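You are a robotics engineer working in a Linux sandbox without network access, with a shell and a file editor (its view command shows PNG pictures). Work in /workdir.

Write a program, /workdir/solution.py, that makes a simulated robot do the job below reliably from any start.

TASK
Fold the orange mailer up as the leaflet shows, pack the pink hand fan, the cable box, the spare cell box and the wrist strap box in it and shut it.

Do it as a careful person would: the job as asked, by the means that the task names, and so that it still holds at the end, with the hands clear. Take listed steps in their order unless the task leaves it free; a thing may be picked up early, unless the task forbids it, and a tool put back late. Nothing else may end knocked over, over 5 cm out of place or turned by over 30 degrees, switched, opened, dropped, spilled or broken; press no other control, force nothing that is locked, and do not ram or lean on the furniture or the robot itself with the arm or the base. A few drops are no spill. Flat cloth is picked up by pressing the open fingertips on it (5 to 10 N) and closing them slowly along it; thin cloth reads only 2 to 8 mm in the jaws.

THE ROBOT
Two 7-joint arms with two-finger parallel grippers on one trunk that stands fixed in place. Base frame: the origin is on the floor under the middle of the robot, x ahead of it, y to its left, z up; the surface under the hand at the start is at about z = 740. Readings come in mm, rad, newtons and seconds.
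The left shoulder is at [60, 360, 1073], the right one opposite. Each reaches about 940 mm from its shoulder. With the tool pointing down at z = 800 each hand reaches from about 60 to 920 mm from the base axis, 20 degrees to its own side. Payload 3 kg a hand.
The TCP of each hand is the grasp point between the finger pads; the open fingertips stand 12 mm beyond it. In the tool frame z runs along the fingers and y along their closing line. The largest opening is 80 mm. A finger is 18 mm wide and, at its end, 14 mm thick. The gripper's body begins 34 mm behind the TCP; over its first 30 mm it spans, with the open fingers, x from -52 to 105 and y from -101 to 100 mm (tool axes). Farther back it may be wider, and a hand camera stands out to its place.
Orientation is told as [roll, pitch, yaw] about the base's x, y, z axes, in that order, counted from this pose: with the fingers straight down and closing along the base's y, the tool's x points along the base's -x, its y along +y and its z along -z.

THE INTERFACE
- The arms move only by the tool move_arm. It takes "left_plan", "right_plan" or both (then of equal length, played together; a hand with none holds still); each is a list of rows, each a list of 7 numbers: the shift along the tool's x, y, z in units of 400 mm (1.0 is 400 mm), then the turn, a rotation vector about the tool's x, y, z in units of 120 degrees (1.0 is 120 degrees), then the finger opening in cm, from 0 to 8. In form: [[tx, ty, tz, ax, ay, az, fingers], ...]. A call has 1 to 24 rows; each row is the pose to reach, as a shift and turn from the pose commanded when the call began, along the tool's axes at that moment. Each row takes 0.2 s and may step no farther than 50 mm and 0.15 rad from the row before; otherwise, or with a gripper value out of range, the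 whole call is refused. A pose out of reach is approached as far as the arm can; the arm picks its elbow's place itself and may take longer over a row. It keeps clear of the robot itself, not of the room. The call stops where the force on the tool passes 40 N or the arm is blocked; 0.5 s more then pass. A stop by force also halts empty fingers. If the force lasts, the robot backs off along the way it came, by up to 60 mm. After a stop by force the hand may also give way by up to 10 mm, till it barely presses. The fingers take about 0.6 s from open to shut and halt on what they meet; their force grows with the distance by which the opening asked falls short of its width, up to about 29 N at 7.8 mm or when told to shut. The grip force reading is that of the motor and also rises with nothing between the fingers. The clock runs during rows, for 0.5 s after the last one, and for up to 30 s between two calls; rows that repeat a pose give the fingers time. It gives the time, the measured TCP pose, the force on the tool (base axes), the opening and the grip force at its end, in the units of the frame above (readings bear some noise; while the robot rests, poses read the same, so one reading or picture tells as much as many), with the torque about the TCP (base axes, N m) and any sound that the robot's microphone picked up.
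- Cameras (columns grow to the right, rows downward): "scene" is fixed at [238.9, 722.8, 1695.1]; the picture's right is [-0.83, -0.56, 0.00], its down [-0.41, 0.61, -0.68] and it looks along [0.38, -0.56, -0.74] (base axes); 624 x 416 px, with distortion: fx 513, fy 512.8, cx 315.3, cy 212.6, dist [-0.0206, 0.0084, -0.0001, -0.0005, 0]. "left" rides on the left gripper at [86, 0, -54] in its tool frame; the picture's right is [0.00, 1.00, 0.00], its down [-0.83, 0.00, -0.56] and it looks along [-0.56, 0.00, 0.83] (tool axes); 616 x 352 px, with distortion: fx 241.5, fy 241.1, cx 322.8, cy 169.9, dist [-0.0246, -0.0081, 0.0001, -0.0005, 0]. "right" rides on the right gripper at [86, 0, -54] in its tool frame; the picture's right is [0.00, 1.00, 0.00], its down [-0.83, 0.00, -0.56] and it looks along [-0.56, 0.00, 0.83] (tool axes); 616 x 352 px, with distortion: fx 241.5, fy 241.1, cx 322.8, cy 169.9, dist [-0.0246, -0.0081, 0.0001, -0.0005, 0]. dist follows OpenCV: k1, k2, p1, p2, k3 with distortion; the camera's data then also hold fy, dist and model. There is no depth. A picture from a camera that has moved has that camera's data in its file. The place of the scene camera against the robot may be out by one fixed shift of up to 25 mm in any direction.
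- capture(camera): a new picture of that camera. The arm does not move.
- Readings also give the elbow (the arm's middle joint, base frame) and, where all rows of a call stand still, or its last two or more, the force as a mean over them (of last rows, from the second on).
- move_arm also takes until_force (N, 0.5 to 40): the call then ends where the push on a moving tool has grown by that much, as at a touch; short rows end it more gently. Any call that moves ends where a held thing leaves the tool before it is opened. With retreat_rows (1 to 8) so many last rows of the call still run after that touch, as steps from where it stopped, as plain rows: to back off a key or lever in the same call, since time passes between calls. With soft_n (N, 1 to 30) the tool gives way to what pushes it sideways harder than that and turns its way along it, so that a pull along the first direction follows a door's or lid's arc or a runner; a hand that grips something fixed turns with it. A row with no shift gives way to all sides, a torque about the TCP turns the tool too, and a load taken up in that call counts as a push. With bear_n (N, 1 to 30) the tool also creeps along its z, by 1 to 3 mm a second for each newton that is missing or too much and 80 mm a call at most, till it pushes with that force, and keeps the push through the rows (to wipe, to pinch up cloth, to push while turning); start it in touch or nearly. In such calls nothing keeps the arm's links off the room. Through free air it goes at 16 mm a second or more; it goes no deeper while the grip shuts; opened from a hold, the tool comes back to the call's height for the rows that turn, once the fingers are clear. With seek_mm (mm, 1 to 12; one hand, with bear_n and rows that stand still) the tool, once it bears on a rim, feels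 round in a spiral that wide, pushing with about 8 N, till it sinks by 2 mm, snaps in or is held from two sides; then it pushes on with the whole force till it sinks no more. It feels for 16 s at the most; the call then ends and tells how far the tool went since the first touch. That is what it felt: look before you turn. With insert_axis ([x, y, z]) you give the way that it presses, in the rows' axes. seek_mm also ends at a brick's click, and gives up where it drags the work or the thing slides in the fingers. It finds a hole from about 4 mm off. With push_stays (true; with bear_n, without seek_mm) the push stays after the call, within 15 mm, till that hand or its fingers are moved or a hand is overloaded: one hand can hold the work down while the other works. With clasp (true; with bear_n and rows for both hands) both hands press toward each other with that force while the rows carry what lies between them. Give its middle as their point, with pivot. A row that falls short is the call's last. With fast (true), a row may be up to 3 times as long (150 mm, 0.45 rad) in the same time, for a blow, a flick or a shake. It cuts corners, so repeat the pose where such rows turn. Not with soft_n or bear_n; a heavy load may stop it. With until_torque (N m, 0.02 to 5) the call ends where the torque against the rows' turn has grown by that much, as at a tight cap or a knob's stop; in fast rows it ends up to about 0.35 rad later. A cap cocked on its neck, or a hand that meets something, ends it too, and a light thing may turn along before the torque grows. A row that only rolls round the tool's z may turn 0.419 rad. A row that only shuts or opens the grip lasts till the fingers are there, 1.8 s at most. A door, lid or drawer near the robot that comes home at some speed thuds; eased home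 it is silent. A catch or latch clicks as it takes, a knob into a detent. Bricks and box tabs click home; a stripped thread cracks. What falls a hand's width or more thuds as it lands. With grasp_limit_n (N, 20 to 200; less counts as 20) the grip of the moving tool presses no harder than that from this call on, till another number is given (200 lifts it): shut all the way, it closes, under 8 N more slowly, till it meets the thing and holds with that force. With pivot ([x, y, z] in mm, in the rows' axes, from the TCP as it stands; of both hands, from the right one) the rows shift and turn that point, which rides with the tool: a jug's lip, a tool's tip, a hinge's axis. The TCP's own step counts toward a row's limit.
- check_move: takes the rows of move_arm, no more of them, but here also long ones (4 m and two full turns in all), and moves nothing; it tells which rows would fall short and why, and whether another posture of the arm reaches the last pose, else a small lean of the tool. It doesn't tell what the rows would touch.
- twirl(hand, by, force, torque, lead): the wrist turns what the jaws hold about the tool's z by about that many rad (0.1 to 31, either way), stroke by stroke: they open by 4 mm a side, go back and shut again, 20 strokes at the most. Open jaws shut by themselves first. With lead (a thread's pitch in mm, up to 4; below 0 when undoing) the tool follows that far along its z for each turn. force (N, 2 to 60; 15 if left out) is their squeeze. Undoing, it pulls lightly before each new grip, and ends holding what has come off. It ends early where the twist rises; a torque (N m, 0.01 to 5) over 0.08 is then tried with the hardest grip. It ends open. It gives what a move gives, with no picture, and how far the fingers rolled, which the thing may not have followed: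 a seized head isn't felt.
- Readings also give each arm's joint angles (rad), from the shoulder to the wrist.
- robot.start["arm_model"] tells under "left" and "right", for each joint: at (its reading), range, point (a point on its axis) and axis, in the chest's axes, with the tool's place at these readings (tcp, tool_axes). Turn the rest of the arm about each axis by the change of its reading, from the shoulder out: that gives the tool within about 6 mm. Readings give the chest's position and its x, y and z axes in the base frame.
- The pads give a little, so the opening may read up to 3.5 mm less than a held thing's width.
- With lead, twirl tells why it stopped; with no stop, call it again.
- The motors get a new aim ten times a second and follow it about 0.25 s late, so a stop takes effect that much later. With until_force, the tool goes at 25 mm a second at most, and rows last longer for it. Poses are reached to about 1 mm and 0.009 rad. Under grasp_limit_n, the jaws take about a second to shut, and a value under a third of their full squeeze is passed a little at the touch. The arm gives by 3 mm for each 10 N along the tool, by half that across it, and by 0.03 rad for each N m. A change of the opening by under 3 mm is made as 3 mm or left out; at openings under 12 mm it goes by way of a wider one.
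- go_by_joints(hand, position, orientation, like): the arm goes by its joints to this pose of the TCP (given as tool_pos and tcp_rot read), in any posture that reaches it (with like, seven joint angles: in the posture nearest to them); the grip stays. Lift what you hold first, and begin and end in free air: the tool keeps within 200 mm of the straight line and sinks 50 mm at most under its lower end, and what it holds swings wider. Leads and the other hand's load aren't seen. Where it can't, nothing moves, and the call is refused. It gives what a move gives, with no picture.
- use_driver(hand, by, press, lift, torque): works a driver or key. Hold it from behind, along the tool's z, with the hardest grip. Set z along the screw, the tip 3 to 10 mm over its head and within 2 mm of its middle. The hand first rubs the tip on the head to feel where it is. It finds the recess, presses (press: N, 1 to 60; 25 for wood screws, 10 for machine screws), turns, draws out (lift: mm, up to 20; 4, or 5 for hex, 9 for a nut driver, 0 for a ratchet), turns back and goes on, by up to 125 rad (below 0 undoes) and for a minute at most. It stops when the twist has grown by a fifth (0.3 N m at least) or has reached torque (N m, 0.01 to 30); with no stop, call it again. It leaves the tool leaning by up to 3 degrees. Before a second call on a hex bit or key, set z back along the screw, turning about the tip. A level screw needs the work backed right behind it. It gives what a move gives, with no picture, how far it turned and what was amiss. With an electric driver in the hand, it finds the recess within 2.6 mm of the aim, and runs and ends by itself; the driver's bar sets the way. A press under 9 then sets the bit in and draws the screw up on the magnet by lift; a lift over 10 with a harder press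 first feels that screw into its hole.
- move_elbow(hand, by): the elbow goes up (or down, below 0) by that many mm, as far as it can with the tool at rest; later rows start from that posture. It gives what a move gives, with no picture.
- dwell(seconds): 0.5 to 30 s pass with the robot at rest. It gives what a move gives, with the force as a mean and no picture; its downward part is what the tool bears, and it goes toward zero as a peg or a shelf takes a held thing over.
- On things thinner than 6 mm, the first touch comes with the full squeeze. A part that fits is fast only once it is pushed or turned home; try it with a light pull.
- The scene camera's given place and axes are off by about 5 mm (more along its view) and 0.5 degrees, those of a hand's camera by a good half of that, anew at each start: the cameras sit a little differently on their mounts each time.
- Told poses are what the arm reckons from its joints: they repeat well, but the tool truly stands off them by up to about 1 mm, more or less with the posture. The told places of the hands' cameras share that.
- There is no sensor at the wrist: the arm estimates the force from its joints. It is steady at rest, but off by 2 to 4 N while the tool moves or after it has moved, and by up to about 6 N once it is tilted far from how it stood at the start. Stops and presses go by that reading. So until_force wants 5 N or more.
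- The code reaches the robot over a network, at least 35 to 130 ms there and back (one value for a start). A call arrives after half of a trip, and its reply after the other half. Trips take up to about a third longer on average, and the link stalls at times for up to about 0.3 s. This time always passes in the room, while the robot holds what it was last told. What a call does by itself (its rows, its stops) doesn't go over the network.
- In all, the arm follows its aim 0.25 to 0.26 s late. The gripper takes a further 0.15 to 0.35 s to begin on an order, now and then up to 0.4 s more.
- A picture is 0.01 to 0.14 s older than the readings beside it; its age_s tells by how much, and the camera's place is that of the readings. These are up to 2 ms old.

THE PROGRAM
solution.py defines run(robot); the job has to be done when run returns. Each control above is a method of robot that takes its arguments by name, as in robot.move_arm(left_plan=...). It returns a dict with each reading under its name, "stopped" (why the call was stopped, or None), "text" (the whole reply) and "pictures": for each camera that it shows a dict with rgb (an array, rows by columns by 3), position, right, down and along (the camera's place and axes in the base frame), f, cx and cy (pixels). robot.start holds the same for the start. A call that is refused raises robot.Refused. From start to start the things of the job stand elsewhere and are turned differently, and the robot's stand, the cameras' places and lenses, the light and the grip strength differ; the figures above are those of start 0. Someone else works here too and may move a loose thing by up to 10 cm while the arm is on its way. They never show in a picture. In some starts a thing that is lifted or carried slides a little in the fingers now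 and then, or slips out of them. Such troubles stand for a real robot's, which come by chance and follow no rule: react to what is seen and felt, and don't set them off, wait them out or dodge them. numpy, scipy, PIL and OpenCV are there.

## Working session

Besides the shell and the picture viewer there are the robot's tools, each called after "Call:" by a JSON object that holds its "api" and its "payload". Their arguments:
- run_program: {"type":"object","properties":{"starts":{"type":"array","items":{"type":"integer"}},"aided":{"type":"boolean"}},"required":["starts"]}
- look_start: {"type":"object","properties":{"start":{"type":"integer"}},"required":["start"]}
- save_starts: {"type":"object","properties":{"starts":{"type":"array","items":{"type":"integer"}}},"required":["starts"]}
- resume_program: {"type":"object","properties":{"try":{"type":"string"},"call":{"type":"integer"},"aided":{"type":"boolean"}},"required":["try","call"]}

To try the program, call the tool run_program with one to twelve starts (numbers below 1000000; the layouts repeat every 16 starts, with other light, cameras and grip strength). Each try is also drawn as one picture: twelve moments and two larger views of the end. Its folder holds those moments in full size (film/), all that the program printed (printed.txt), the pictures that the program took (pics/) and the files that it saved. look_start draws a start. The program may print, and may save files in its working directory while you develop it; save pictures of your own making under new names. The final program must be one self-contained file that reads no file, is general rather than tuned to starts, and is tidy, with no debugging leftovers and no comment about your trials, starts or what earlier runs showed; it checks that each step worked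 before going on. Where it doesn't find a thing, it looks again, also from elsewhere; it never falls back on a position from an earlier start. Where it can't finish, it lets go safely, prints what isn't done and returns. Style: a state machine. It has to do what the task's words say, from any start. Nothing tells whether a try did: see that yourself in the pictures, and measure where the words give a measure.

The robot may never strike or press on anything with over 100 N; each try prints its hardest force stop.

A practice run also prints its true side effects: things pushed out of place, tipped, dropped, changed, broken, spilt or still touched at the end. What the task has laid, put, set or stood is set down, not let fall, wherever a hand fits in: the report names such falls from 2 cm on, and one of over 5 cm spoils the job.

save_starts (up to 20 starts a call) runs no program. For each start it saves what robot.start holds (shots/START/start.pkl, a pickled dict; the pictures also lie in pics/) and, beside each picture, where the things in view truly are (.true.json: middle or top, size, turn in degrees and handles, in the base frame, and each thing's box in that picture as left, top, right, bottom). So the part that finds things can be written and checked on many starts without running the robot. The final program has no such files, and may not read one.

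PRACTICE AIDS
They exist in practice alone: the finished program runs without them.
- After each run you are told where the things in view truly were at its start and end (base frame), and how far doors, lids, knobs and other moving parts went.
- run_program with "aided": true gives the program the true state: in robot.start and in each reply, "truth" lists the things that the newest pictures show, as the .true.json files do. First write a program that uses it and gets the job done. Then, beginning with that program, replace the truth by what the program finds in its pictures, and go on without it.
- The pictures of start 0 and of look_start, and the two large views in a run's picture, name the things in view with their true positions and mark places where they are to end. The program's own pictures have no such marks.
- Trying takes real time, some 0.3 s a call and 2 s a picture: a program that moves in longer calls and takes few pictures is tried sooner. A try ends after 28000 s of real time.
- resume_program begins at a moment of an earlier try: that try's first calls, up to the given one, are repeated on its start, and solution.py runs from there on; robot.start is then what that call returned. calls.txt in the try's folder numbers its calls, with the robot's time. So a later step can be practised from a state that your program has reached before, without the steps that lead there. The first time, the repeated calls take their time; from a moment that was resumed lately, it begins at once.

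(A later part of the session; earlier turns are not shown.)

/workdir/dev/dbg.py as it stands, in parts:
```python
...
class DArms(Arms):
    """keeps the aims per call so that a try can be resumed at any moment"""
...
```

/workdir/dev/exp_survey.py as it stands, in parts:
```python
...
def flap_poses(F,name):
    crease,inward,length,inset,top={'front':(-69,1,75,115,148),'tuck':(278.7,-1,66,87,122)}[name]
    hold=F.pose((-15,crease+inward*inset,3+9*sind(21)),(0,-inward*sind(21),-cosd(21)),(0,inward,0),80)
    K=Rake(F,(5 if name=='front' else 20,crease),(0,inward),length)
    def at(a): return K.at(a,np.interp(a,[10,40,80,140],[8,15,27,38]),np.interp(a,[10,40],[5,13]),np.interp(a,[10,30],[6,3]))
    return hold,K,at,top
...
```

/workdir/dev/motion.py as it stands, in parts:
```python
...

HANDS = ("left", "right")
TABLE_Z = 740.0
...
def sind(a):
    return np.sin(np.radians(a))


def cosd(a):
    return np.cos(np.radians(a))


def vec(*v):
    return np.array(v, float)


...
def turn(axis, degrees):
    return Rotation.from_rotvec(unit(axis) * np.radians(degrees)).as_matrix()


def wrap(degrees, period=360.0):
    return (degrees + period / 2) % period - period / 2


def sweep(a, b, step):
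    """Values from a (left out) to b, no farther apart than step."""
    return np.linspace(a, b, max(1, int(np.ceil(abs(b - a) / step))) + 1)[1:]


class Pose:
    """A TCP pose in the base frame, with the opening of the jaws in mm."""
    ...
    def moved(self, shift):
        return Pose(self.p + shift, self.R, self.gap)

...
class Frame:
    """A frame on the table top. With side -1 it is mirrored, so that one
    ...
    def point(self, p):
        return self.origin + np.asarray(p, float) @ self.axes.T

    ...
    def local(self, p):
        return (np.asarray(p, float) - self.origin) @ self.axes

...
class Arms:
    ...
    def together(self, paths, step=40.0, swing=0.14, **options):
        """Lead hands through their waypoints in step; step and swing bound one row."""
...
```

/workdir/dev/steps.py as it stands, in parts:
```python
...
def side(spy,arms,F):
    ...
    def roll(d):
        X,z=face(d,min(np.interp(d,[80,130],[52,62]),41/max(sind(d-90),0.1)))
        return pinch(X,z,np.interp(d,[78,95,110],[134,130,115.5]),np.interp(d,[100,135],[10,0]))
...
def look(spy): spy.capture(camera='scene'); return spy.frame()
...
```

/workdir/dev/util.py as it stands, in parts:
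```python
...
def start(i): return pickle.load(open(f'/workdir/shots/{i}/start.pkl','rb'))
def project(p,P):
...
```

```bash
cd /workdir
for s in 19 20 21 22 23; do echo == $s; tail -n $([ $s = 20 ] && echo 13 || echo 11) runs/054_start$s/log.txt | cut -c1-260; done
```

```text
== 19
11  l[-14.6,50.7,57.8]F[0,1,0]g80 r[5.9,-163.6,51.6]F[1,1,2]g50 
[[0.7, 0.9, -0.2], [0.6, 0.2, 0.0]]
13  l[-14.7,50.4,23.8]F[1,0,1]g80 
14  l[-14.3,50.3,17.2]F[3,-1,22]g80  LOW12:cam
15  r[5.7,-164.1,18.7]F[-2,1,0]g50 
16  r[5.2,-163.1,12.1]F[1,1,6]g50 
17  r[5.6,-155.1,12.9]F[1,0,0]g50 
18  r[5.4,-153.4,12.9]F[-1,-4,5]g50 
19  r[5.4,-153.0,12.8]F[-3,-12,7]g50 
20  r[3.8,-153.0,16.3]F[2,-11,0]g50 M[531,-69,741]-79t0 F=6
21  r[2.0,-149.8,49.1]F[-1,1,0]g50 M[542,-68,741]-79t0 F=14 !stops so far: 1,the hardest at 40 N  !stopped in row 10 (left hand): the force on the tool passed its limit at 40 N (the readings are from after the stop); the commanded pose is now the me
== 20
25  l[-15.4,48.6,130.2]F[-1,0,-1]g80 r[5.0,-121.2,129.7]F[-1,1,0]g50 
26  l[133.5,299.3,271.1]F[2,0,0]g80 r[-132.8,-244.4,271.4]F[0,0,0]g80  rJ2=-0.01
[[1.0, 0.0, -0.7], [-0.5, -0.0, 0.2]]
29  l[-19.0,363.5,51.7]F[2,0,0]g50 r[15.1,187.2,57.1]F[0,0,0]g80 
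[[1.0, 0.3, -0.3], [0.1, 0.6, 0.5]]
31  r[15.0,187.4,23.5]F[-1,1,0]g80 
32  r[14.9,187.3,17.5]F[0,5,28]g80  LOW11:cam
33  l[-19.1,363.5,17.9]F[-1,2,1]g50 
34  l[-19.3,363.2,12.1]F[-1,2,5]g50 
35  l[-19.0,357.9,12.5]F[1,10,2]g50 
36  l[-19.2,357.5,12.5]F[1,15,4]g50 
37  l[-21.3,356.9,16.6]F[-2,17,0]g50 M[568,-194,741]26t0 tuck=6
38  l[-21.9,344.2,47.7]F[0,1,-1]g50 M[570,-196,741]26t0 lid=3 tuck=32 !stops so far: 1,the hardest at 40 N  !stopped in row 11 (left hand): the force on the tool passed its limit at 40 N (the readings are from after the stop); the commanded pose is now the me
== 21
[[0.9, 0.7, -0.2], [-0.0, 0.1, 0.3]]
13  l[-14.7,50.4,23.4]F[1,-2,1]g80 
14  l[-14.6,50.2,16.9]F[3,-3,26]g80  LOW11:cam
15  r[5.1,-163.7,18.1]F[-1,1,2]g50 
16  r[5.0,-163.7,12.3]F[-1,-1,6]g50 
17  r[5.3,-154.6,12.4]F[-2,-2,1]g50 
18  r[5.4,-153.9,12.7]F[-1,-8,2]g50 
19  r[4.8,-154.5,12.7]F[-2,-11,3]g50 M[457,-127,741]-53t0 
20  r[4.8,-154.4,12.7]F[-2,-13,4]g50 
21  r[5.1,-153.3,17.6]F[0,-10,1]g50 M[458,-125,741]-53t0 F=7
22  r[4.2,-103.7,68.7]F[0,-4,1]g50 M[459,-125,741]-53t1 F=71 rJ4=2.99 rJ6=-0.57 !right hand out of reach,approached as far as the arm can: row 13 (row 13: joint 6 at its end (1 is at the shoulder); short by 6.0 mm and 0.035 rad)
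== 22
11  l[-5.0,-163.4,51.7]F[-3,0,-1]g50 r[15.0,50.7,57.1]F[-3,0,0]g80 
[[1.3, 0.4, -0.4], [0.4, 0.6, 0.1]]
13  r[15.9,50.6,23.8]F[-2,0,1]g80 
14  r[15.3,50.1,17.3]F[-1,-4,26]g80 
15  l[-5.6,-162.8,18.1]F[0,-1,-1]g50 
16  l[-4.8,-163.1,12.4]F[0,-3,4]g50 
17  l[-5.1,-154.5,13.0]F[0,-5,-2]g50 
18  l[-5.5,-154.0,12.8]F[1,-11,0]g50 
19  l[-5.2,-153.6,12.8]F[0,-16,2]g50 
20  l[-5.0,-152.9,17.2]F[1,-13,-3]g50 M[537,-45,741]-117t0 F=7
21  l[-1.5,-152.0,40.4]F[0,-1,0]g50 M[543,-47,741]-118t0 F=9 !stops so far: 1,the hardest at 40 N  !stopped in row 8 (right hand): the force on the tool passed its limit at 40 N (the readings are from after the stop); the commanded pose is now the me
== 23
[[0.8, 0.1, -0.6], [0.4, 0.1, -0.3]]
11  l[-6.4,-163.2,52.3]F[-2,-1,-1]g50 r[15.0,50.6,57.7]F[0,1,-1]g80 
[[1.1, 0.2, -0.1], [0.5, 0.5, 0.1]]
13  r[15.1,50.4,23.9]F[-1,1,0]g80 
14  r[15.1,50.5,17.1]F[-2,-4,25]g80  LOW12:cam
15  l[-5.6,-162.7,17.7]F[0,-2,0]g50 
16  l[-4.8,-163.1,12.3]F[0,-2,5]g50 
17  l[-5.8,-154.4,12.8]F[0,-2,0]g50 
18  l[-5.8,-153.6,12.8]F[0,-9,2]g50 
19  l[-5.8,-153.3,12.8]F[0,-15,3]g50 
20  l[-4.9,-152.7,16.0]F[-1,-1,-2]g50 M[438,-16,741]-116t0 F=1 !stops so far: 1,the hardest at 40 N  !stopped in row 6 (right hand): the force on the tool passed its limit at 40 N (the readings are from after the stop); the commanded pose is now the me
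```

```bash
cd /workdir; cat > solution.py <<'E'
import sys
sys.path.insert(0,'/workdir/dev')
from exp_survey import *
def run(robot):
    spy=Spy(robot); arms=DArms(spy,'054_start20',37)
    try:
        G=Frame(567,-193,26,-1); hold,K,at,top=flap_poses(G,'tuck'); w='left'
        print(G.local(arms.aim[w].p),G.local(at(14).p))
        for a in list(sweep(10,40,4))+list(sweep(40,80,4)):
            arms.together({w:at(a).moved(UP*0.5),'right':arms.aim['right']})
        spy.capture(camera='left')
    except StepFailed as e: print(e)
E
grep -o "M\[.*t[0-9]" runs/054_start20/log.txt; sed -n 36,39p runs/054_start20/calls.txt
```

```text
M[568,-195,741]26t0
M[567,-194,741]26t0
M[567,-193,741]26t0
M[568,-194,741]26t0
M[570,-196,741]26t0
36 69.8 s move_arm
37 72.0 s move_arm
38 74.7 s move_arm
```

Call:
{"api": "resume_program", "payload": {"try": "054_start20", "call": 37, "aided": true}}

```text
start 20: the program ran to its end; ended at 86 s after 19 calls; force stops 0; side effects: sample box lid is still touched; sample box flap is still touched; picture: runs/055_start20/film.png
truly, at the start (base frame, mm): orange mailer middle [568.0, -195.0, 741.0], turned 26.0 degrees; pink hand fan middle [511.0, 243.0, 765.0], turned -5.0 degrees; orange mailer inside top [566.0, -192.0, 743.0], turned 26.0 degrees; cable box middle [355.0, -462.0, 750.0], turned -136.0 degrees; spare cell box middle [483.0, -420.0, 752.0], turned 161.0 degrees; wrist strap box middle [550.0, -507.0, 749.0], turned -84.0 degrees; orange mailer lid middle [476.0, -5.0, 741.0], turned to 0.0 degrees (shut 90.0, open 0.0); orange mailer back wall middle [521.0, -99.0, 741.0], turned to -0.0 degrees (shut 90.0, open 0.0); orange mailer tuck flap middle [432.0, 86.0, 741.0], turned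 to -0.0 degrees (shut 90.0, open 0.0); orange mailer left lid wing middle [358.0, -61.0, 741.0], turned to 0.0 degrees (shut 90.0, open 0.0); orange mailer right lid wing middle [593.0, 53.0, 741.0], turned to 0.0 degrees (shut 90.0, open 0.0); orange mailer left back ear middle [395.0, -162.0, 741.0], turned to 0.0 degrees (shut 90.0, open 0.0); orange mailer right back ear middle [649.0, -39.0, 741.0], turned to 0.0 degrees (shut 90.0, open 0.0); orange mailer left front ear middle [486.0, -351.0, 741.0], turned to -0.0 degrees (shut 90.0, open 0.0); orange mailer left inner wall middle [359.0, -296.0, 741.0], turned to 0.0 degrees (shut 90.0, open 0.0); head barrel middle [461.0, -801.0, 762.0], turned -86.0 degrees
truly, at the end (base frame, mm): pink hand fan middle [511.0, 243.0, 765.0], turned -5.0 degrees; orange mailer lid middle [475.0, -6.0, 741.0], turned to 0.0 degrees (shut 90.0, open 0.0); orange mailer tuck flap middle [443.0, 60.0, 775.0], turned to 78.9 degrees (shut 90.0, open 0.0); orange mailer back wall middle [522.0, -100.0, 741.0], turned to -0.0 degrees (shut 90.0, open 0.0); orange mailer right lid wing middle [592.0, 52.0, 742.0], turned to 0.1 degrees (shut 90.0, open 0.0); orange mailer left lid wing middle [358.0, -63.0, 742.0], turned to 0.1 degrees (shut 90.0, open 0.0); orange mailer right back ear middle [649.0, -39.0, 742.0], turned to 0.0 degrees (shut 90.0, open 0.0); orange mailer left back ear middle [395.0, -164.0, 742.0], turned to 0.0 degrees (shut 90.0, open 0.0); orange mailer right outer wall middle [704.0, -129.0, 742.0], turned to -0.0 degrees (shut 90.0, open 0.0); orange mailer right wall top middle [741.0, -111.0, 742.0], turned to 0.0 degrees (shut 90.0, open 0.0); orange mailer right inner wall middle [777.0, -93.0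, 742.0], turned to -0.0 degrees (shut 90.0, open 0.0); orange mailer right front ear middle [729.0, -202.0, 777.0], turned to -6.4 degrees (shut 90.0, open 0.0); orange mailer left inner wall middle [361.0, -299.0, 742.0], turned to -0.0 degrees (shut 90.0, open 0.0); mailer leaflet middle [778.0, 336.0, 873.0], turned -100.0 degrees
truly, parts that move: orange mailer lid turns from 90 (shut) to 0 (open) degrees: 0 at the start, 0 to 0 on the way, 0 at the end; orange mailer back wall turns from 90 (shut) to 0 (open) degrees: -0 at the start, -0 to -0 on the way, -0 at the end; orange mailer tuck flap turns from 90 (shut) to 0 (open) degrees: -0 at the start, -0 to 78.9 on the way, 78.9 at the end; orange mailer left lid wing turns from 90 (shut) to 0 (open) degrees: 0 at the start, 0 to 0.1 on the way, 0.1 at the end; orange mailer right lid wing turns from 90 (shut) to 0 (open) degrees: 0 at the start, 0 to 0.1 on the way, 0.1 at the end; orange mailer left back ear turns from 90 (shut) to 0 (open) degrees: 0 at the start, 0 to 0 on the way, 0 at the end; orange mailer right back ear turns from 90 (shut) to 0 (open) degrees: 0 at the start, 0 to 0 on the way, 0 at the end; orange mailer left front ear turns from 90 (shut) to 0 (open) degrees: -0 at the start, -17.6 to -0 on the way, -6.4 at the end
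[ 20.         349.45754923  18.63065892] [ 20.         347.58009012  21.31373522]
```

```bash
cd /workdir; dev/l | cut -c1-220
```

```text
runs/055_start20
0  l[-21.2,356.9,16.8]F[-2,17,0]g50 r[14.4,187.4,17.5]F[0,0,27]g80 M[568,-194,741]26t0 tuck=6
1  l[-21.1,356.0,18.8]F[0,20,1]g50 r[14.4,186.4,17.6]F[0,-1,27]g80 tuck=9
2  l[-20.8,356.3,23.1]F[-2,20,0]g50 r[14.8,187.1,17.6]F[0,-1,27]g80 M[568,-195,741]26t0 tuck=12
3  l[-20.7,355.3,26.1]F[-3,22,2]g50 r[14.8,186.9,17.6]F[-1,-2,28]g80 tuck=15
4  l[-20.5,354.1,30.0]F[-3,23,1]g50 r[14.8,186.7,17.6]F[0,-3,27]g80 tuck=18
5  l[-21.6,353.4,32.6]F[-2,24,4]g50 r[14.0,187.0,17.6]F[-1,-3,27]g80 M[569,-195,741]26t0 tuck=21
6  l[-20.9,352.4,36.5]F[-3,26,6]g50 r[14.5,187.3,17.6]F[-1,-4,26]g80 M[569,-196,741]26t0 tuck=24
7  l[-21.1,350.6,39.8]F[-4,27,9]g50 r[14.3,187.4,17.7]F[0,-4,26]g80 tuck=28
8  l[-20.7,347.4,43.3]F[-2,25,11]g50 r[14.3,187.4,17.7]F[-1,-4,27]g80 tuck=33
9  l[-20.7,342.4,47.7]F[-3,24,14]g50 r[14.3,187.4,17.7]F[-1,-4,27]g80 tuck=40
10  l[-20.2,334.3,47.9]F[0,9,3]g50 r[14.3,187.4,17.7]F[-2,-4,28]g80 tuck=48
11  l[-20.3,330.5,50.3]F[1,7,1]g50 r[14.3,187.4,17.7]F[0,-3,26]g80 tuck=52
12  l[-20.3,326.8,52.9]F[1,6,0]g50 r[14.3,187.4,17.7]F[-1,-4,27]g80 tuck=55
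13  l[-20.0,322.4,55.4]F[0,7,3]g50 r[14.3,187.4,17.7]F[-1,-3,27]g80 tuck=60
14  l[-20.3,318.0,57.3]F[1,4,1]g50 r[14.3,187.4,17.7]F[-1,-4,27]g80 tuck=64
15  l[-20.4,314.3,59.1]F[0,7,0]g50 r[14.3,187.4,17.7]F[-2,-3,28]g80 tuck=67
16  l[-20.9,310.9,59.8]F[-1,6,0]g50 r[14.3,187.4,17.7]F[-1,-3,27]g80 tuck=71
17  l[-20.8,307.4,61.6]F[0,7,2]g50 r[14.3,187.4,17.7]F[-1,-3,28]g80 tuck=75
18  l[-20.3,304.6,61.5]F[1,5,0]g50 r[14.3,187.4,17.7]F[-2,-4,28]g80 tuck=78
```

```bash
cd /workdir; cat > solution.py <<'E'
import sys
sys.path.insert(0,'/workdir/dev')
from exp_survey import *
def run(robot):
    spy=Spy(robot); arms=DArms(spy,'054_start22',20)
    try:
        G=Frame(535,-44,-117,-1); hold,K,at,top=flap_poses(G,'front'); w='left'
        print(G.local(arms.aim[w].p),G.local(at(14).p))
        for a in list(sweep(10,40,4))+list(sweep(40,60,4)):
            arms.together({w:at(a).moved(UP*0.5),'right':arms.aim['right']}); print(np.round(arms.reading['right_torque'],2),file=spy.f)
    except StepFailed as e: print(arms.reading['text'])
E
```

```text
(no output)
```

Call:
{"api": "resume_program", "payload": {"try": "054_start22", "call": 20, "aided": true}}

```text
start 22: the program ran to its end; ended at 43 s after 13 calls; force stops 0; side effects: sample box is still touched; sample box front is still touched; picture: runs/056_start22/film.png
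truly, at the start (base frame, mm): orange mailer middle [535.0, -44.0, 741.0], turned -117.0 degrees; pink hand fan middle [511.0, 290.0, 765.0], turned -20.0 degrees; orange mailer inside top [539.0, -46.0, 743.0], turned -117.0 degrees; cable box middle [484.0, -512.0, 750.0], turned 135.0 degrees; spare cell box middle [584.0, -453.0, 752.0], turned 48.0 degrees; wrist strap box middle [388.0, -394.0, 749.0], turned -59.0 degrees; orange mailer right inner wall middle [430.0, -251.0, 741.0], turned to 0.0 degrees (shut 90.0, open 0.0); orange mailer right wall top middle [448.0, -215.0, 741.0], turned to 0.0 degrees (shut 90.0, open 0.0); orange mailer left back ear middle [693.0, 35.0, 741.0], turned to 0.0 degrees (shut 90.0, open 0.0); orange mailer left outer wall middle [603.0, 91.0, 741.0], turned to 0.0 degrees (shut 90.0, open 0.0); orange mailer left wall top middle [622.0, 127.0, 741.0], turned to 0.0 degrees (shut 90.0, open 0.0); orange mailer right outer wall middle [467.0, -179.0, 741.0], turned to -0.0 degrees (shut 90.0, open 0.0); orange mailer left inner wall middle [640.0, 163.0, 741.0], turned to 0.0 degrees (shut 90.0, open 0.0); orange mailer left lid wing middle [783.0, -24.0, 741.0], turned to 0.0 degrees (shut 90.0, open 0.0); orange mailer right back ear middle [565.0, -217.0, 741.0], turned to 0.0 degrees (shut 90.0, open 0.0); orange mailer back wall middle [630.0, -92.0, 741.0], turned to -0.0 degrees (shut 90.0, open 0.0)
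truly, at the end (base frame, mm): orange mailer middle [538.0, -45.0, 742.0], turned -117.0 degrees; pink hand fan middle [511.0, 290.0, 765.0], turned -20.0 degrees; orange mailer inside top [542.0, -47.0, 743.0], turned -117.0 degrees; cable box middle [484.0, -512.0, 750.0], turned 135.0 degrees; spare cell box middle [584.0, -453.0, 752.0], turned 48.0 degrees; orange mailer front wall middle [460.0, -5.0, 774.0], turned to 59.4 degrees (shut 90.0, open 0.0); orange mailer back wall middle [633.0, -94.0, 741.0], turned to 0.0 degrees (shut 90.0, open 0.0); orange mailer right back ear middle [567.0, -219.0, 742.0], turned to 0.0 degrees (shut 90.0, open 0.0); orange mailer left front ear middle [525.0, 120.0, 773.0], turned to 0.0 degrees (shut 90.0, open 0.0); orange mailer right outer wall middle [469.0, -179.0, 742.0], turned to 0.1 degrees (shut 90.0, open 0.0); orange mailer right front ear middle [395.0, -131.0, 773.0], turned to 0.0 degrees (shut 90.0, open 0.0); orange mailer lid middle [726.0, -142.0, 741.0], turned to -0.0 degrees (shut 90.0, open 0.0); orange mailer left back ear middle [696.0, 32.0, 742.0], turned to 0.0 degrees (shut 90.0, open 0.0); orange mailer left outer wall middle [607.0, 89.0, 742.0], turned to 0.2 degrees (shut 90.0, open 0.0); orange mailer right wall top middle [450.0, -216.0, 742.0], turned to 0.0 degrees (shut 90.0, open 0.0); orange mailer right lid wing middle [667.0, -259.0, 742.0], turned to 0.0 degrees (shut 90.0, open 0.0)
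truly, parts that move: orange mailer right inner wall turns from 90 (shut) to 0 (open) degrees: 0 at the start, 0 to 0 on the way, 0 at the end; orange mailer right wall top turns from 90 (shut) to 0 (open) degrees: 0 at the start, 0 to 0 on the way, 0 at the end; orange mailer left back ear turns from 90 (shut) to 0 (open) degrees: 0 at the start, 0 to 0 on the way, 0 at the end; orange mailer left outer wall turns from 90 (shut) to 0 (open) degrees: 0 at the start, 0 to 0.2 on the way, 0.2 at the end; orange mailer left wall top turns from 90 (shut) to 0 (open) degrees: 0 at the start, 0 to 0 on the way, 0 at the end; orange mailer right outer wall turns from 90 (shut) to 0 (open) degrees: -0 at the start, -0 to 0.1 on the way, 0.1 at the end; orange mailer left inner wall turns from 90 (shut) to 0 (open) degrees: 0 at the start, 0 to 0 on the way, 0 at the end; orange mailer left lid wing turns from 90 (shut) to 0 (open) degrees: 0 at the start, 0 to 0 on the way, 0 at the end
[   5.         -146.58041195   18.73065892] [   5.         -146.61275165   23.49103228]
```

```bash
cd /workdir; dev/l | cut -c1-220
```

```text
runs/056_start22
0  l[-4.9,-153.1,17.1]F[1,-13,-3]g50 r[15.6,49.6,17.5]F[-2,1,23]g80 M[537,-45,741]-117t0 F=7
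1  l[-4.7,-152.4,22.0]F[-3,-12,-4]g50 r[15.6,49.6,17.4]F[-3,2,22]g80 F=10
[-0.07  0.12  0.12]
2  l[-4.9,-152.0,25.3]F[-1,-13,-3]g50 r[15.6,49.7,17.5]F[-3,2,22]g80 M[537,-45,741]-117t1 F=12
[-0.09  0.11  0.13]
3  l[-4.4,-152.5,28.7]F[-1,-13,-3]g50 r[16.0,48.9,17.7]F[-2,2,23]g80 M[538,-45,743]-117t1 B=1 F=13
[-0.06  0.1   0.08]
4  l[-4.8,-151.2,32.0]F[-1,-14,-1]g50 r[16.1,49.0,17.6]F[-3,2,22]g80 F=16
[-0.06  0.12  0.06]
5  l[-4.7,-149.0,36.8]F[-1,-15,0]g50 r[16.1,49.0,17.4]F[-3,3,22]g80 M[538,-45,741]-117t0 B=0 F=23
[-0.05  0.12  0.08]
6  l[-4.8,-147.6,39.6]F[-4,-17,1]g50 r[16.0,49.1,17.4]F[-3,3,22]g80 F=26
[-0.07  0.13  0.08]
7  l[-4.6,-145.6,44.1]F[-2,-21,5]g50 r[16.0,49.1,17.4]F[-3,3,22]g80 F=29
[-0.08  0.12  0.09]
8  l[-4.8,-142.7,47.6]F[-2,-21,7]g50 r[16.1,49.2,17.4]F[-4,3,21]g80 F=34
[-0.09  0.13  0.07]
9  l[-4.4,-137.6,51.8]F[-2,-16,5]g50 r[16.1,49.2,17.4]F[-3,3,22]g80 F=40
[-0.06  0.11  0.06]
10  l[-4.2,-130.7,54.7]F[0,-8,3]g50 r[16.1,49.2,17.4]F[-2,3,22]g80 F=47
[-0.09  0.13  0.07]
11  l[-4.0,-126.6,57.9]F[-3,-7,-1]g50 r[16.1,49.3,17.4]F[-2,2,22]g80 F=51
[-0.1   0.12  0.07]
12  l[-4.3,-121.8,60.9]F[0,-6,0]g50 r[16.1,49.3,17.4]F[-1,2,23]g80 F=55
[-0.06  0.11  0.04]
13  l[-4.3,-117.0,63.2]F[2,-5,0]g50 r[16.1,49.3,17.4]F[-2,3,22]g80 F=59
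[-0.1   0.12  0.12]
```

```bash
cd /workdir
cat > dev/shots.py <<'E'
import pickle,glob,cv2,numpy as np
def shots(run): return [pickle.load(open(f,'rb')) for f in sorted(glob.glob(f'/workdir/runs/{run}/shot*.pkl'))]
def sheet(ims,cols,sc=1,out='/workdir/v/m.png'):
    ims=[cv2.resize(i,None,fx=sc,fy=sc,interpolation=cv2.INTER_AREA) for i in ims]
    while len(ims)%cols: ims.append(ims[0]*0)
    cv2.imwrite(out,np.vstack([np.hstack(ims[k:k+cols]) for k in range(0,len(ims),cols)])[...,::-1])
E
cd dev; python -c "
from shots import *
a=shots('054_start16'); b=shots('054_start22')
sheet([p['rgb'] for p in a[:9]+b[:6]],3,0.82); print(a[0].keys())"
```

```text
dict_keys(['position', 'right', 'down', 'along', 'f', 'cx', 'cy', 'fy', 'dist', 'model', 'age_s', 'rgb', 'tag', 'cam', 'T', 'reading'])
```

View /workdir/v/m.png

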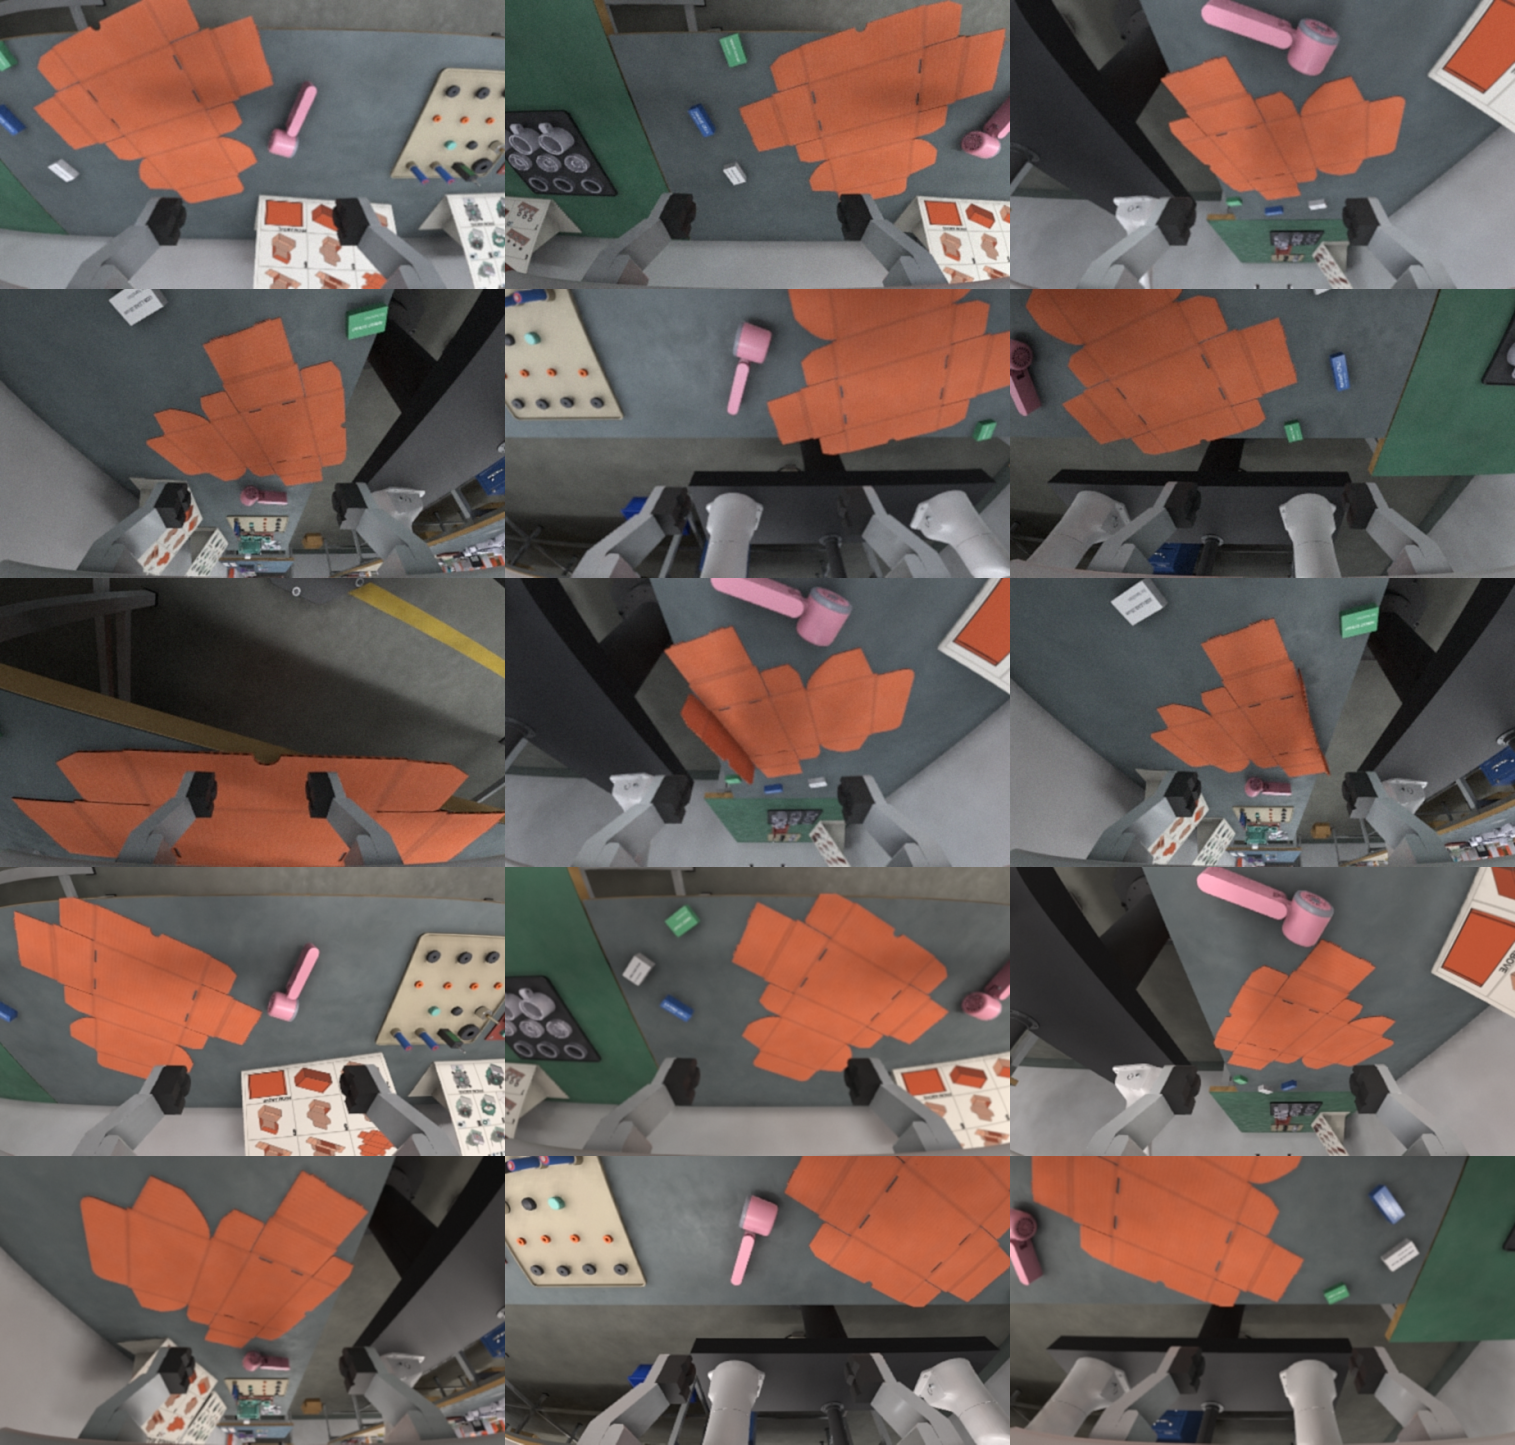

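```bash
cd /workdir/dev; cat > model.py <<'E'
from motion import *
# ---------------------------------------------------------------- the things

CARD = 3.0


def slab(outline, low, high):
    """The corners of an upright convex prism."""
    return np.array([(x, y, z) for z in (low, high) for x, y in outline], float)


def rectangle(x0, x1, y0, y1):
    return [(x0, y0), (x1, y0), (x1, y1), (x0, y1)]


def die_cut():
    """The blank's panels as name: (parent, point on the crease, crease axis, corners).
    X runs along the base's long side and Y toward the lid; side panels carry their side."""
    tuck = [(96, 278.7), (96, 325), (93.3, 335), (86, 342.3), (76, 345)]
    ear = [(110, 72), (173, 72), (173, 125), (149, 139), (110, 141)]
    wing = [(102.3, 146), (118, 150), (133, 160), (148, 175), (165, 203), (165, 247), (102.3, 270)]
    panels = {"base": (None, (0, 0), (1, 0), rectangle(-113.2, 113.2, -69, 69)),
              "front": ("base", (0, -69), (-1, 0), rectangle(-110, 110, -144, -69)),
              "back": ("base", (0, 69), (1, 0), rectangle(-110, 110, 69, 144)),
              "lid": ("back", (0, 144), (1, 0), rectangle(-102.3, 102.3, 144, 278.7)),
              "tuck": ("lid", (0, 278.7), (1, 0), tuck + [(-x, y) for x, y in tuck[::-1]])}
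    for s in SIDES:
        for name, parent, crease, outline in (
                ("front ear", "front", 110, [(x, -y) for x, y in ear]),
                ("back ear", "back", 110, ear),
                ("wing", "lid", 102.3, wing),
                ("outer", "base", 113.2, rectangle(113.2, 188.4, -70.5, 70.5)),
                ("rim", ("outer", s), 188.4, rectangle(188.4, 195, -68, 68)),
                ("inner", ("rim", s), 195, [(195, -66.5), (266, -63.5), (266, 63.5), (195, 66.5)])):
            panels[name, s] = (parent, (s * crease, 0), (0, -s), [(s * x, y) for x, y in outline])
    return {name: (parent, vec(*crease, CARD / 2), vec(*axis, 0), slab(outline, 0, CARD))
            for name, (parent, crease, axis, outline) in panels.items()}


PANELS = die_cut()
PLACE = ("x", "y", "yaw")


class Thing(dict):
    """What is known of a thing: its place on the table and the figures of its shape."""

    def frame(self, side=1):
        return Frame(self["x"], self["y"], self["yaw"], side)

    def but(self, changes):
        return type(self)({**self, **dict(changes)})

    def solids(self):
        frame = self.frame()
        return [frame.point(corners) for corners in self.shape()]


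class Mailer(Thing):
    """Also holds the angle of every crease, under the name of the panel that it carries."""

    def shape(self):
        placed = {None: (np.eye(3), np.zeros(3))}
        for name, (parent, crease, axis, _) in PANELS.items():
            R, shift = placed[parent]
            folded = R @ turn(axis, self[name]) if self[name] else R
            placed[name] = folded, shift + (R - folded) @ crease
        return [panel[3] @ placed[name][0].T + placed[name][1] for name, panel in PANELS.items()]


class Carton(Thing):
    """A small box; its size is given as it lies: length, width, height."""

    def shape(self):
        length, width, height = self["size"]
        return [slab(rectangle(-length / 2, length / 2, -width / 2, width / 2), 0, height)]

    def postures(self):
        a, b, c = sorted(self["size"], reverse=True)
        return [self.but({"size": size}) for size in dict.fromkeys([(a, b, c), (a, c, b), (b, c, a)])]


class Fan(Thing):
    """The fan lies on the rim of its head and the end of its handle, the head toward X."""

    def shape(self):
        ring = [(cosd(a), sind(a)) for a in range(0, 360, 20)]
        head = slab([(59 + 27.5 * c, 27.5 + 27.5 * s) for c, s in ring], -27.5, 27.5)
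        handle = slab([(-86, 6), (-80, 0), (30, 8), (27, 47), (-82, 40), (-87, 34)], -10.7, 10.7)
        return [head[:, [0, 2, 1]], handle[:, [0, 2, 1]] + vec(0, self["offset"], 0)]

    def postures(self):
        return [self.but({"offset": offset}) for offset in (4.0, -4.0)]


GOODS = {"hand fan": Fan(colour="pink", offset=4.0),
         "spare cell box": Carton(colour="blue", size=(70, 24, 24)),
         "cable box": Carton(colour="white", size=(60, 36, 20)),
         "wrist strap box": Carton(colour="green", size=(50, 34, 18))}
E
sed -i 's/^HANDS = ("left", "right")/HANDS = ("left", "right")\nSIDES = (1, -1)/' motion.py
cat > t1.py <<'E'
from shots import *
from util import project
# colour statistics
for s in range(16,24):
    for p in shots(f'054_start{s}')[:2]:
        T=p['T']; im=cv2.GaussianBlur(p['rgb'].astype(np.float32),(0,0),1.2); o=f"{s} {p['cam'][0]} "
        def col(P):
            u,v=project(p,P)
            return im[int(v+.5),int(u+.5)].astype(int).tolist() if 0<u<615 and 0<v<351 else None
        m=T['orange mailer']['centre']
        G=np.stack(np.meshgrid(np.arange(430,650,10),np.arange(-440,500,10),[740]),-1).reshape(-1,3)
        C=np.array([c for c in map(col,G) if c]); C=C[(C[:,0]<1.15*C[:,1])]
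        print(o,'table',np.median(C,0).astype(int),'orange',col(m),*[col(np.add(T[n]['centre'],(0,0,10))) for n in (('pink hand fan',) if p['cam']=='left' else ('cable box','spare cell box','wrist strap box'))])
E
python t1.py
```

```text
16 l  table [ 91 100 105] orange [172, 90, 63] [234, 166, 194]
16 r  table [75 83 86] orange [161, 82, 56] [191, 194, 199] [100, 124, 166] [93, 151, 120]
17 l  table [107 112 114] orange [229, 120, 81] [252, 196, 217]
17 r  table [103 109 112] orange [226, 119, 81] [231, 230, 232] [118, 153, 213] [119, 188, 149]
18 l  table [ 95 104 112] orange [206, 108, 79] [241, 169, 201]
18 r  table [85 92 98] orange [194, 101, 73] [220, 221, 231] [109, 138, 192] [113, 172, 145]
19 l  table [77 79 83] orange [159, 78, 54] [195, 131, 151]
19 r  table [81 86 92] orange [184, 95, 67] [185, 184, 194] [83, 107, 156] [102, 160, 131]
20 l  table [ 90  97 105] orange [209, 112, 80] [195, 133, 158]
20 r  table [102 112 120] orange [244, 136, 97] [251, 252, 253] [126, 165, 233] [136, 211, 176]
21 l  table [109 113 118] orange [225, 116, 81] [238, 161, 184]
21 r  table [ 93 101 107] orange [219, 117, 84] [207, 208, 217] [122, 153, 209] [127, 192, 161]
22 l  table [92 97 97] orange [202, 102, 69] [242, 164, 183]
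22 r  table [82 86 85] orange [197, 99, 65] [161, 156, 156] [89, 112, 154] [108, 157, 122]
23 l  table [82 89 94] orange [168, 88, 62] [221, 165, 192]
23 r  table [75 81 87] orange [169, 87, 62] [147, 148, 160] [88, 113, 161] [84, 136, 112]
```

```bash
cd /workdir/dev; cat > sight.py <<'E'
import cv2
from scipy import ndimage
from model import *
# ---------------------------------------------------------------- seeing

ANGLE_SPREAD = 20.0                          # how far a crease may be off its guess, degrees


def hull(pixels):
    return cv2.convexHull(pixels.astype(np.float32), returnPoints=False).ravel()


def sample(image, pixels, outside=0.0, order=1):
    return ndimage.map_coordinates(image, [pixels[..., 1], pixels[..., 0]], order=order, cval=outside)


class View:
    """An undistorted picture of a hand camera, with the hand's own parts masked."""

    def __init__(self, picture, tool, mount):
        self.focal, self.centre = vec(picture["f"], picture["fy"]), vec(picture["cx"], picture["cy"])
        lens = np.vstack([np.column_stack([np.diag(self.focal), self.centre]), UP])
        rgb = cv2.undistort(np.ascontiguousarray(picture["rgb"]), lens, np.array(picture["dist"]))
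        self.rgb = cv2.GaussianBlur(rgb.astype(np.float32), (0, 0), 0.7)
        self.position = np.array(picture["position"], float)
        self.axes = np.column_stack([picture[name] for name in ("right", "down", "along")])
        self.mount, self.strengths = mount, {}
        half = tool.gap / 2
        finger = vec((half - 5, 17), (half + 20, 17), (half + 36, -34), (half - 12, -34))
        parts = [slab(finger * (s, 1), -14, 14)[:, [2, 0, 1]] for s in SIDES]
        parts.append(slab(rectangle(-25, 25, -150, 150), -50, -30))
        self.seen = 1 - self.draw([part @ tool.R.T + tool.p for part in parts])

    def project(self, points):
        local = ((points - self.position) @ self.axes - self.mount[:3]) @ cv2.Rodrigues(np.radians(self.mount[3:]))[0]
        return local[..., :2] / np.maximum(local[..., 2:], 10) * self.focal + self.centre

    def on_plane(self, pixel, height):
        ray = self.axes @ np.r_[(pixel - self.centre) / self.focal, 1]
        return self.position + ray * (TABLE_Z + height - self.position[2]) / min(ray[2], -1e-3)

    def draw(self, solids):
        image = np.zeros(self.rgb.shape[:2], np.float32)
        for pixels in map(self.project, solids):
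            cv2.fillConvexPoly(image, np.round(pixels[hull(pixels)] * 8).astype(np.int32), 1.0, shift=3)
        return image

    def strength(self, colour):
        """About 1 where a pixel has that colour and 0 on the grey table."""
        if colour not in self.strengths:
            r, g, b = cv2.split(self.rgb)
            if colour == "white":
                least = self.rgb.min(2)
                around = cv2.medianBlur(least.astype(np.uint8), 151) + 1.0
                value = (least / around - 1) / 0.8 * (least > 0.8 * self.rgb.max(2))
            else:
                more, less, grey, full, gate = {"orange": (r, g, -0.03, 0.29, b < 0.97 * g),
                                                "pink": (r, g, -0.04, 0.18, b > 0.92 * g),
                                                "blue": (b, r, 0.05, 0.27, b > g),
                                                "green": (g, r, 0.03, 0.23, g > b)}[colour]
                value = ((more - less) / (more + less + 40) - grey) / (full - grey) * gate
            self.strengths[colour] = np.clip(value, 0, 1).astype(np.float32)
        return self.strengths[colour]

    def overlap(self, thing, margin=5):
        """Pixels where the thing is expected and its colour is seen, and where either is."""
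        expected = self.draw(thing.solids())
        found = (self.strength(thing["colour"]) > 0.5) * cv2.dilate(expected, np.ones((2 * margin + 1,) * 2))
        return vec((expected * found * self.seen).sum(), (np.maximum(expected, found) * self.seen).sum())

    def match_outline(self, thing, search):
        """Pair points on the thing's expected outline with the edges of its colour nearby.
        Returns a function from the thing's corners to the weighted misses in pixels."""
        solids = thing.solids()
        corners = np.vstack(solids)
        ends, start = [], 0
        for pixels in map(self.project, solids):
            ring = hull(pixels)
            for i, j in zip(ring, np.roll(ring, -1)):
                count = min(int(np.linalg.norm(pixels[j] - pixels[i]) / 4), 40)
                ends += [(start + i, start + j, (k + 0.5) / count) for k in range(count)]
            start += len(pixels)
        i, j, t = np.array(ends).reshape(-1, 3).T
        i, j, t = i.astype(int), j.astype(int), t[:, None]
        along = self.project(corners[j]) - self.project(corners[i])
        outward = along[:, ::-1] * (1, -1) / np.linalg.norm(along, axis=1, keepdims=True)
        expected = self.project(corners[i] * (1 - t) + corners[j] * t)
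        steps = np.arange(-search - 1, search + 2)
        lines = expected[:, None] + steps[:, None] * outward[:, None]
        level = sample(self.strength(thing["colour"]), lines) - 0.5
        falls = (level[:, :-1] > 0) & (level[:, 1:] <= 0)
        offsets = np.where(falls, steps[:-1] + level[:, :-1] / np.maximum(-np.diff(level), 1e-6), np.inf)
        offset = offsets[np.arange(len(i)), np.abs(offsets).argmin(1)]
        use = (np.isfinite(offset) & (sample(self.seen, lines).min(1) > 0.9)
               & (sample(self.draw(solids), expected + 3 * outward) < 0.1))
        # Upright faces are often too dark to tell, so edges on the table count less.
        weight = np.where(np.minimum(corners[i, 2], corners[j, 2]) > TABLE_Z + 1, 1.0, 0.4)
        i, j, t, outward, weight = i[use], j[use], t[use], outward[use], weight[use]
        edge = expected[use] + offset[use, None] * outward
        return lambda c: weight * ((self.project(c[i] * (1 - t) + c[j] * t) - edge) * outward).sum(1)


def agreement(views, thing, margin=5):
    both, either = sum(view.overlap(thing, margin) for view in views)
    return both / max(either, 1)


def fit(views, thing, names=PLACE, mounts=(), searches=(12, 8, 5, 3, 3)):
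    """Refine the named figures of a thing, and the given camera mounts, from its outline."""
    spread = np.r_[np.full(len(names), ANGLE_SPREAD), np.tile([3, 3, 3, 0.4, 0.4, 0.4], len(mounts))]
    guess = np.r_[[thing[name] for name in names], np.zeros(6 * len(mounts))]

    def adopt(values):
        for mount, part in zip(mounts, values[len(names):].reshape(-1, 6)):
            mount[:] = part
        return thing.but(zip(names, values))

    def misses(values):
        corners = np.vstack(adopt(values).solids())
        return np.concatenate([match(corners) for match in matches])

    values = guess.copy()
    for search in searches:
        matches = [view.match_outline(adopt(values), search) for view in views]
        miss = misses(values)
        slope = np.column_stack([misses(values + step) - miss for step in 0.01 * np.eye(len(values))]) / 0.01
        change = np.zeros(len(values))
        for _ in range(4):
            weighted = slope.T / (1 + ((miss + slope @ change) / (search / 4)) ** 2)
            change = np.linalg.solve(weighted @ slope + np.diag(spread ** -2),
                                     (guess - values) / spread ** 2 - weighted @ miss)
        values += change
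    return adopt(values)


def search_place(views, mailer, radius, spin):
    """The place near the mailer's last one at which most of it falls on orange pixels."""
    points = np.array([0.75 * c + 0.25 * corners.mean(0) for corners in mailer.shape() for c in corners[len(corners) // 2:]])
    steps = np.arange(-radius, radius + 1, 14.0)
    shifts = np.stack(np.meshgrid(steps, steps, [0.0]), -1).reshape(-1, 1, 3)
    images = [cv2.blur(view.strength("orange") - 0.5, (7, 7)) * view.seen for view in views]
    found = []
    for yaw in mailer["yaw"] + np.arange(-spin, spin + 1, 5.0):
        placed = mailer.but({"yaw": yaw}).frame().point(points) + shifts
        score = sum(sample(image, view.project(placed), order=0).sum(1) for view, image in zip(views, images))
        dx, dy, _ = shifts[score.argmax(), 0]
        found.append((score.max(), mailer["x"] + dx, mailer["y"] + dy, yaw))
    return mailer.but(zip(PLACE, max(found)[1:]))


def find_good(views, good):
    """The best match for one of the goods in any posture, or None."""
    found = []
    size = np.ptp(np.vstack(good.shape()), axis=0)
    for view in views:
        blobs = (view.strength(good["colour"]) * view.seen > 0.5).astype(np.uint8)
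        blobs = cv2.morphologyEx(blobs, cv2.MORPH_OPEN, np.ones((3, 3)))
        _, _, stats, middles = cv2.connectedComponentsWithStats(cv2.morphologyEx(blobs, cv2.MORPH_CLOSE, np.ones((5, 5))))
        for area, middle in zip(stats[1:, cv2.CC_STAT_AREA], middles[1:]):
            spot = view.on_plane(middle, size[2] / 2)
            scale = view.focal[0] / ((spot - view.position) @ view.axes[:, 2])
            if not (0.3 < area / (size[0] * size[1] * scale ** 2) < 3.5 and 200 < spot[0] < 950 and abs(spot[1]) < 700):
                continue
            for posture in good.postures():
                turned = [posture.but(zip(PLACE, (*spot[:2], yaw))) for yaw in range(0, good.period, 20)]
                best = fit([view], max(turned, key=lambda t: view.overlap(t, 0)[0]), searches=(int(25 * scale) + 3, 6, 3))
                best = fit(views, best, searches=(4, 3))
                found.append((agreement(views, best), best))
    score, best = max(found, key=lambda pair: pair[0], default=(0, None))
    return best if score > 0.55 else None
E
sed -i 's/    """A small box; its size is given as it lies: length, width, height."""/&\n\n    period = 180/; s/    """The fan lies on the rim.*/&\n\n    period = 360/' model.py
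cat >> shots.py <<'E'
from sight import *
NAMES={'hand fan':'pink hand fan'}
TN={'front':'front wall','back':'back wall','lid':'lid','tuck':'tuck flap'}
for s,w in ((1,'right'),(-1,'left')):
    TN.update({('front ear',s):w+' front ear',('back ear',s):w+' back ear',('wing',s):w+' lid wing',('outer',s):w+' outer wall',('rim',s):w+' wall top',('inner',s):w+' inner wall'})
def true_mailer(T):
    m=T['orange mailer']; M=Mailer({n:0.0 for n in PANELS},colour='orange',x=m['centre'][0],y=m['centre'][1],yaw=m['yaw'])
    for k,n in TN.items():
        if 'orange mailer '+n in T: M[k]=T['orange mailer '+n]['now']
    return M
def fine_mailer(T):
    "pose from all flat panel centres"
    M=true_mailer(T); loc={'front':(0,-106.5),'back':(0,106.5),'lid':(0,211.35)}
    for s in SIDES: loc.update({('outer',s):(s*150.8,0),('rim',s):(s*191.7,0),('inner',s):(s*232.2,0)})
    A=[(0,0)];B=[T['orange mailer']['centre'][:2]]
    for k,v in loc.items():
        if 'orange mailer '+TN[k] in T: A.append(v); B.append(T['orange mailer '+TN[k]]['centre'][:2])
    A=np.array(A)@[1,1j]; B=np.array(B)@[1,1j]; r=((B-B.mean())*np.conj(A-A.mean())).sum(); r/=abs(r); t=B.mean()-r*A.mean()
    return M.but(dict(x=t.real,y=t.imag,yaw=np.degrees(np.angle(r))))
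def view(p,mounts):
    h=p['cam']; r=p['reading']
    return View(p,Pose(r[h+'_tool_pos'],Rotation.from_euler('xyz',r[h+'_tcp_rot']).as_matrix()@TOOL_DOWN,r[h+'_grip_width']),mounts[h])
def overlay(v,things):
    im=np.ascontiguousarray((v.rgb*(0.5+0.5*v.seen[...,None])).astype(np.uint8))
    for t in things:
        if t is None: continue
        for px in map(v.project,t.solids()): cv2.polylines(im,[np.round(px[hull(px)]*8).astype(np.int32)],True,(255,255,0),1,cv2.LINE_AA,3)
    return im
E
cat > t2.py <<'E'
from shots import *
import time
ims=[]
for s in range(16,24):
    P=shots(f'054_start{s}')[:6]; mounts={h:np.zeros(6) for h in HANDS}; t0=time.time()
    V=[view(p,mounts) for p in P]; T=P[-1]['T']; tm=fine_mailer(T)
    M=Mailer({n:0.0 for n in PANELS},colour='orange',x=540,y=-50,yaw=0)
    M=search_place(V[:2],M,266,180); t1=time.time()
    M=fit(V,M); M=fit(V,M,mounts=list(mounts.values()),searches=(6,4,3,3)); t2=time.time()
    print(s,np.round([wrap(M[k]-tm[k]) for k in PLACE],2),round(agreement(V,M),3),[m.round(1).tolist() for m in mounts.values()],[round(float(np.median(np.abs(v.match_outline(M,3)(np.vstack(M.solids()))))),2) for v in V[:2]])
    G=[];o='   '
    for n,g in GOODS.items():
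        f=find_good(V[:2]+V[4:],g); t=T[NAMES.get(n,n)]; G.append(f)
        o+=' NONE' if f is None else f" {f['x']-t['centre'][0]:.1f},{f['y']-t['centre'][1]:.1f},{wrap(f['yaw']-t['yaw'],g.period):.0f} a{agreement(V[:2]+V[4:],f):.2f} {f.get('size',f.get('offset'))}|"
    print(o,round(t1-t0,1),round(t2-t1,1),round(time.time()-t2,1))
    if s in (16,22): ims+=[overlay(v,[M]+G) for v in V[:3]]
sheet(ims,2,1.2)
E
python t2.py
```

```text
Traceback (most recent call last):
  File "/workdir/dev/t2.py", line 6, in <module>
    V=[view(p,mounts) for p in P]; T=P[-1]['T']; tm=fine_mailer(T)
       ~~~~^^^^^^^^^^
  File "/workdir/dev/shots.py", line 28, in view
    return View(p,Pose(r[h+'_tool_pos'],Rotation.from_euler('xyz',r[h+'_tcp_rot']).as_matrix()@TOOL_DOWN,r[h+'_grip_width']),mounts[h])
                       ~^^^^^^^^^^^^^^^
KeyError: 'left_tool_pos'
```

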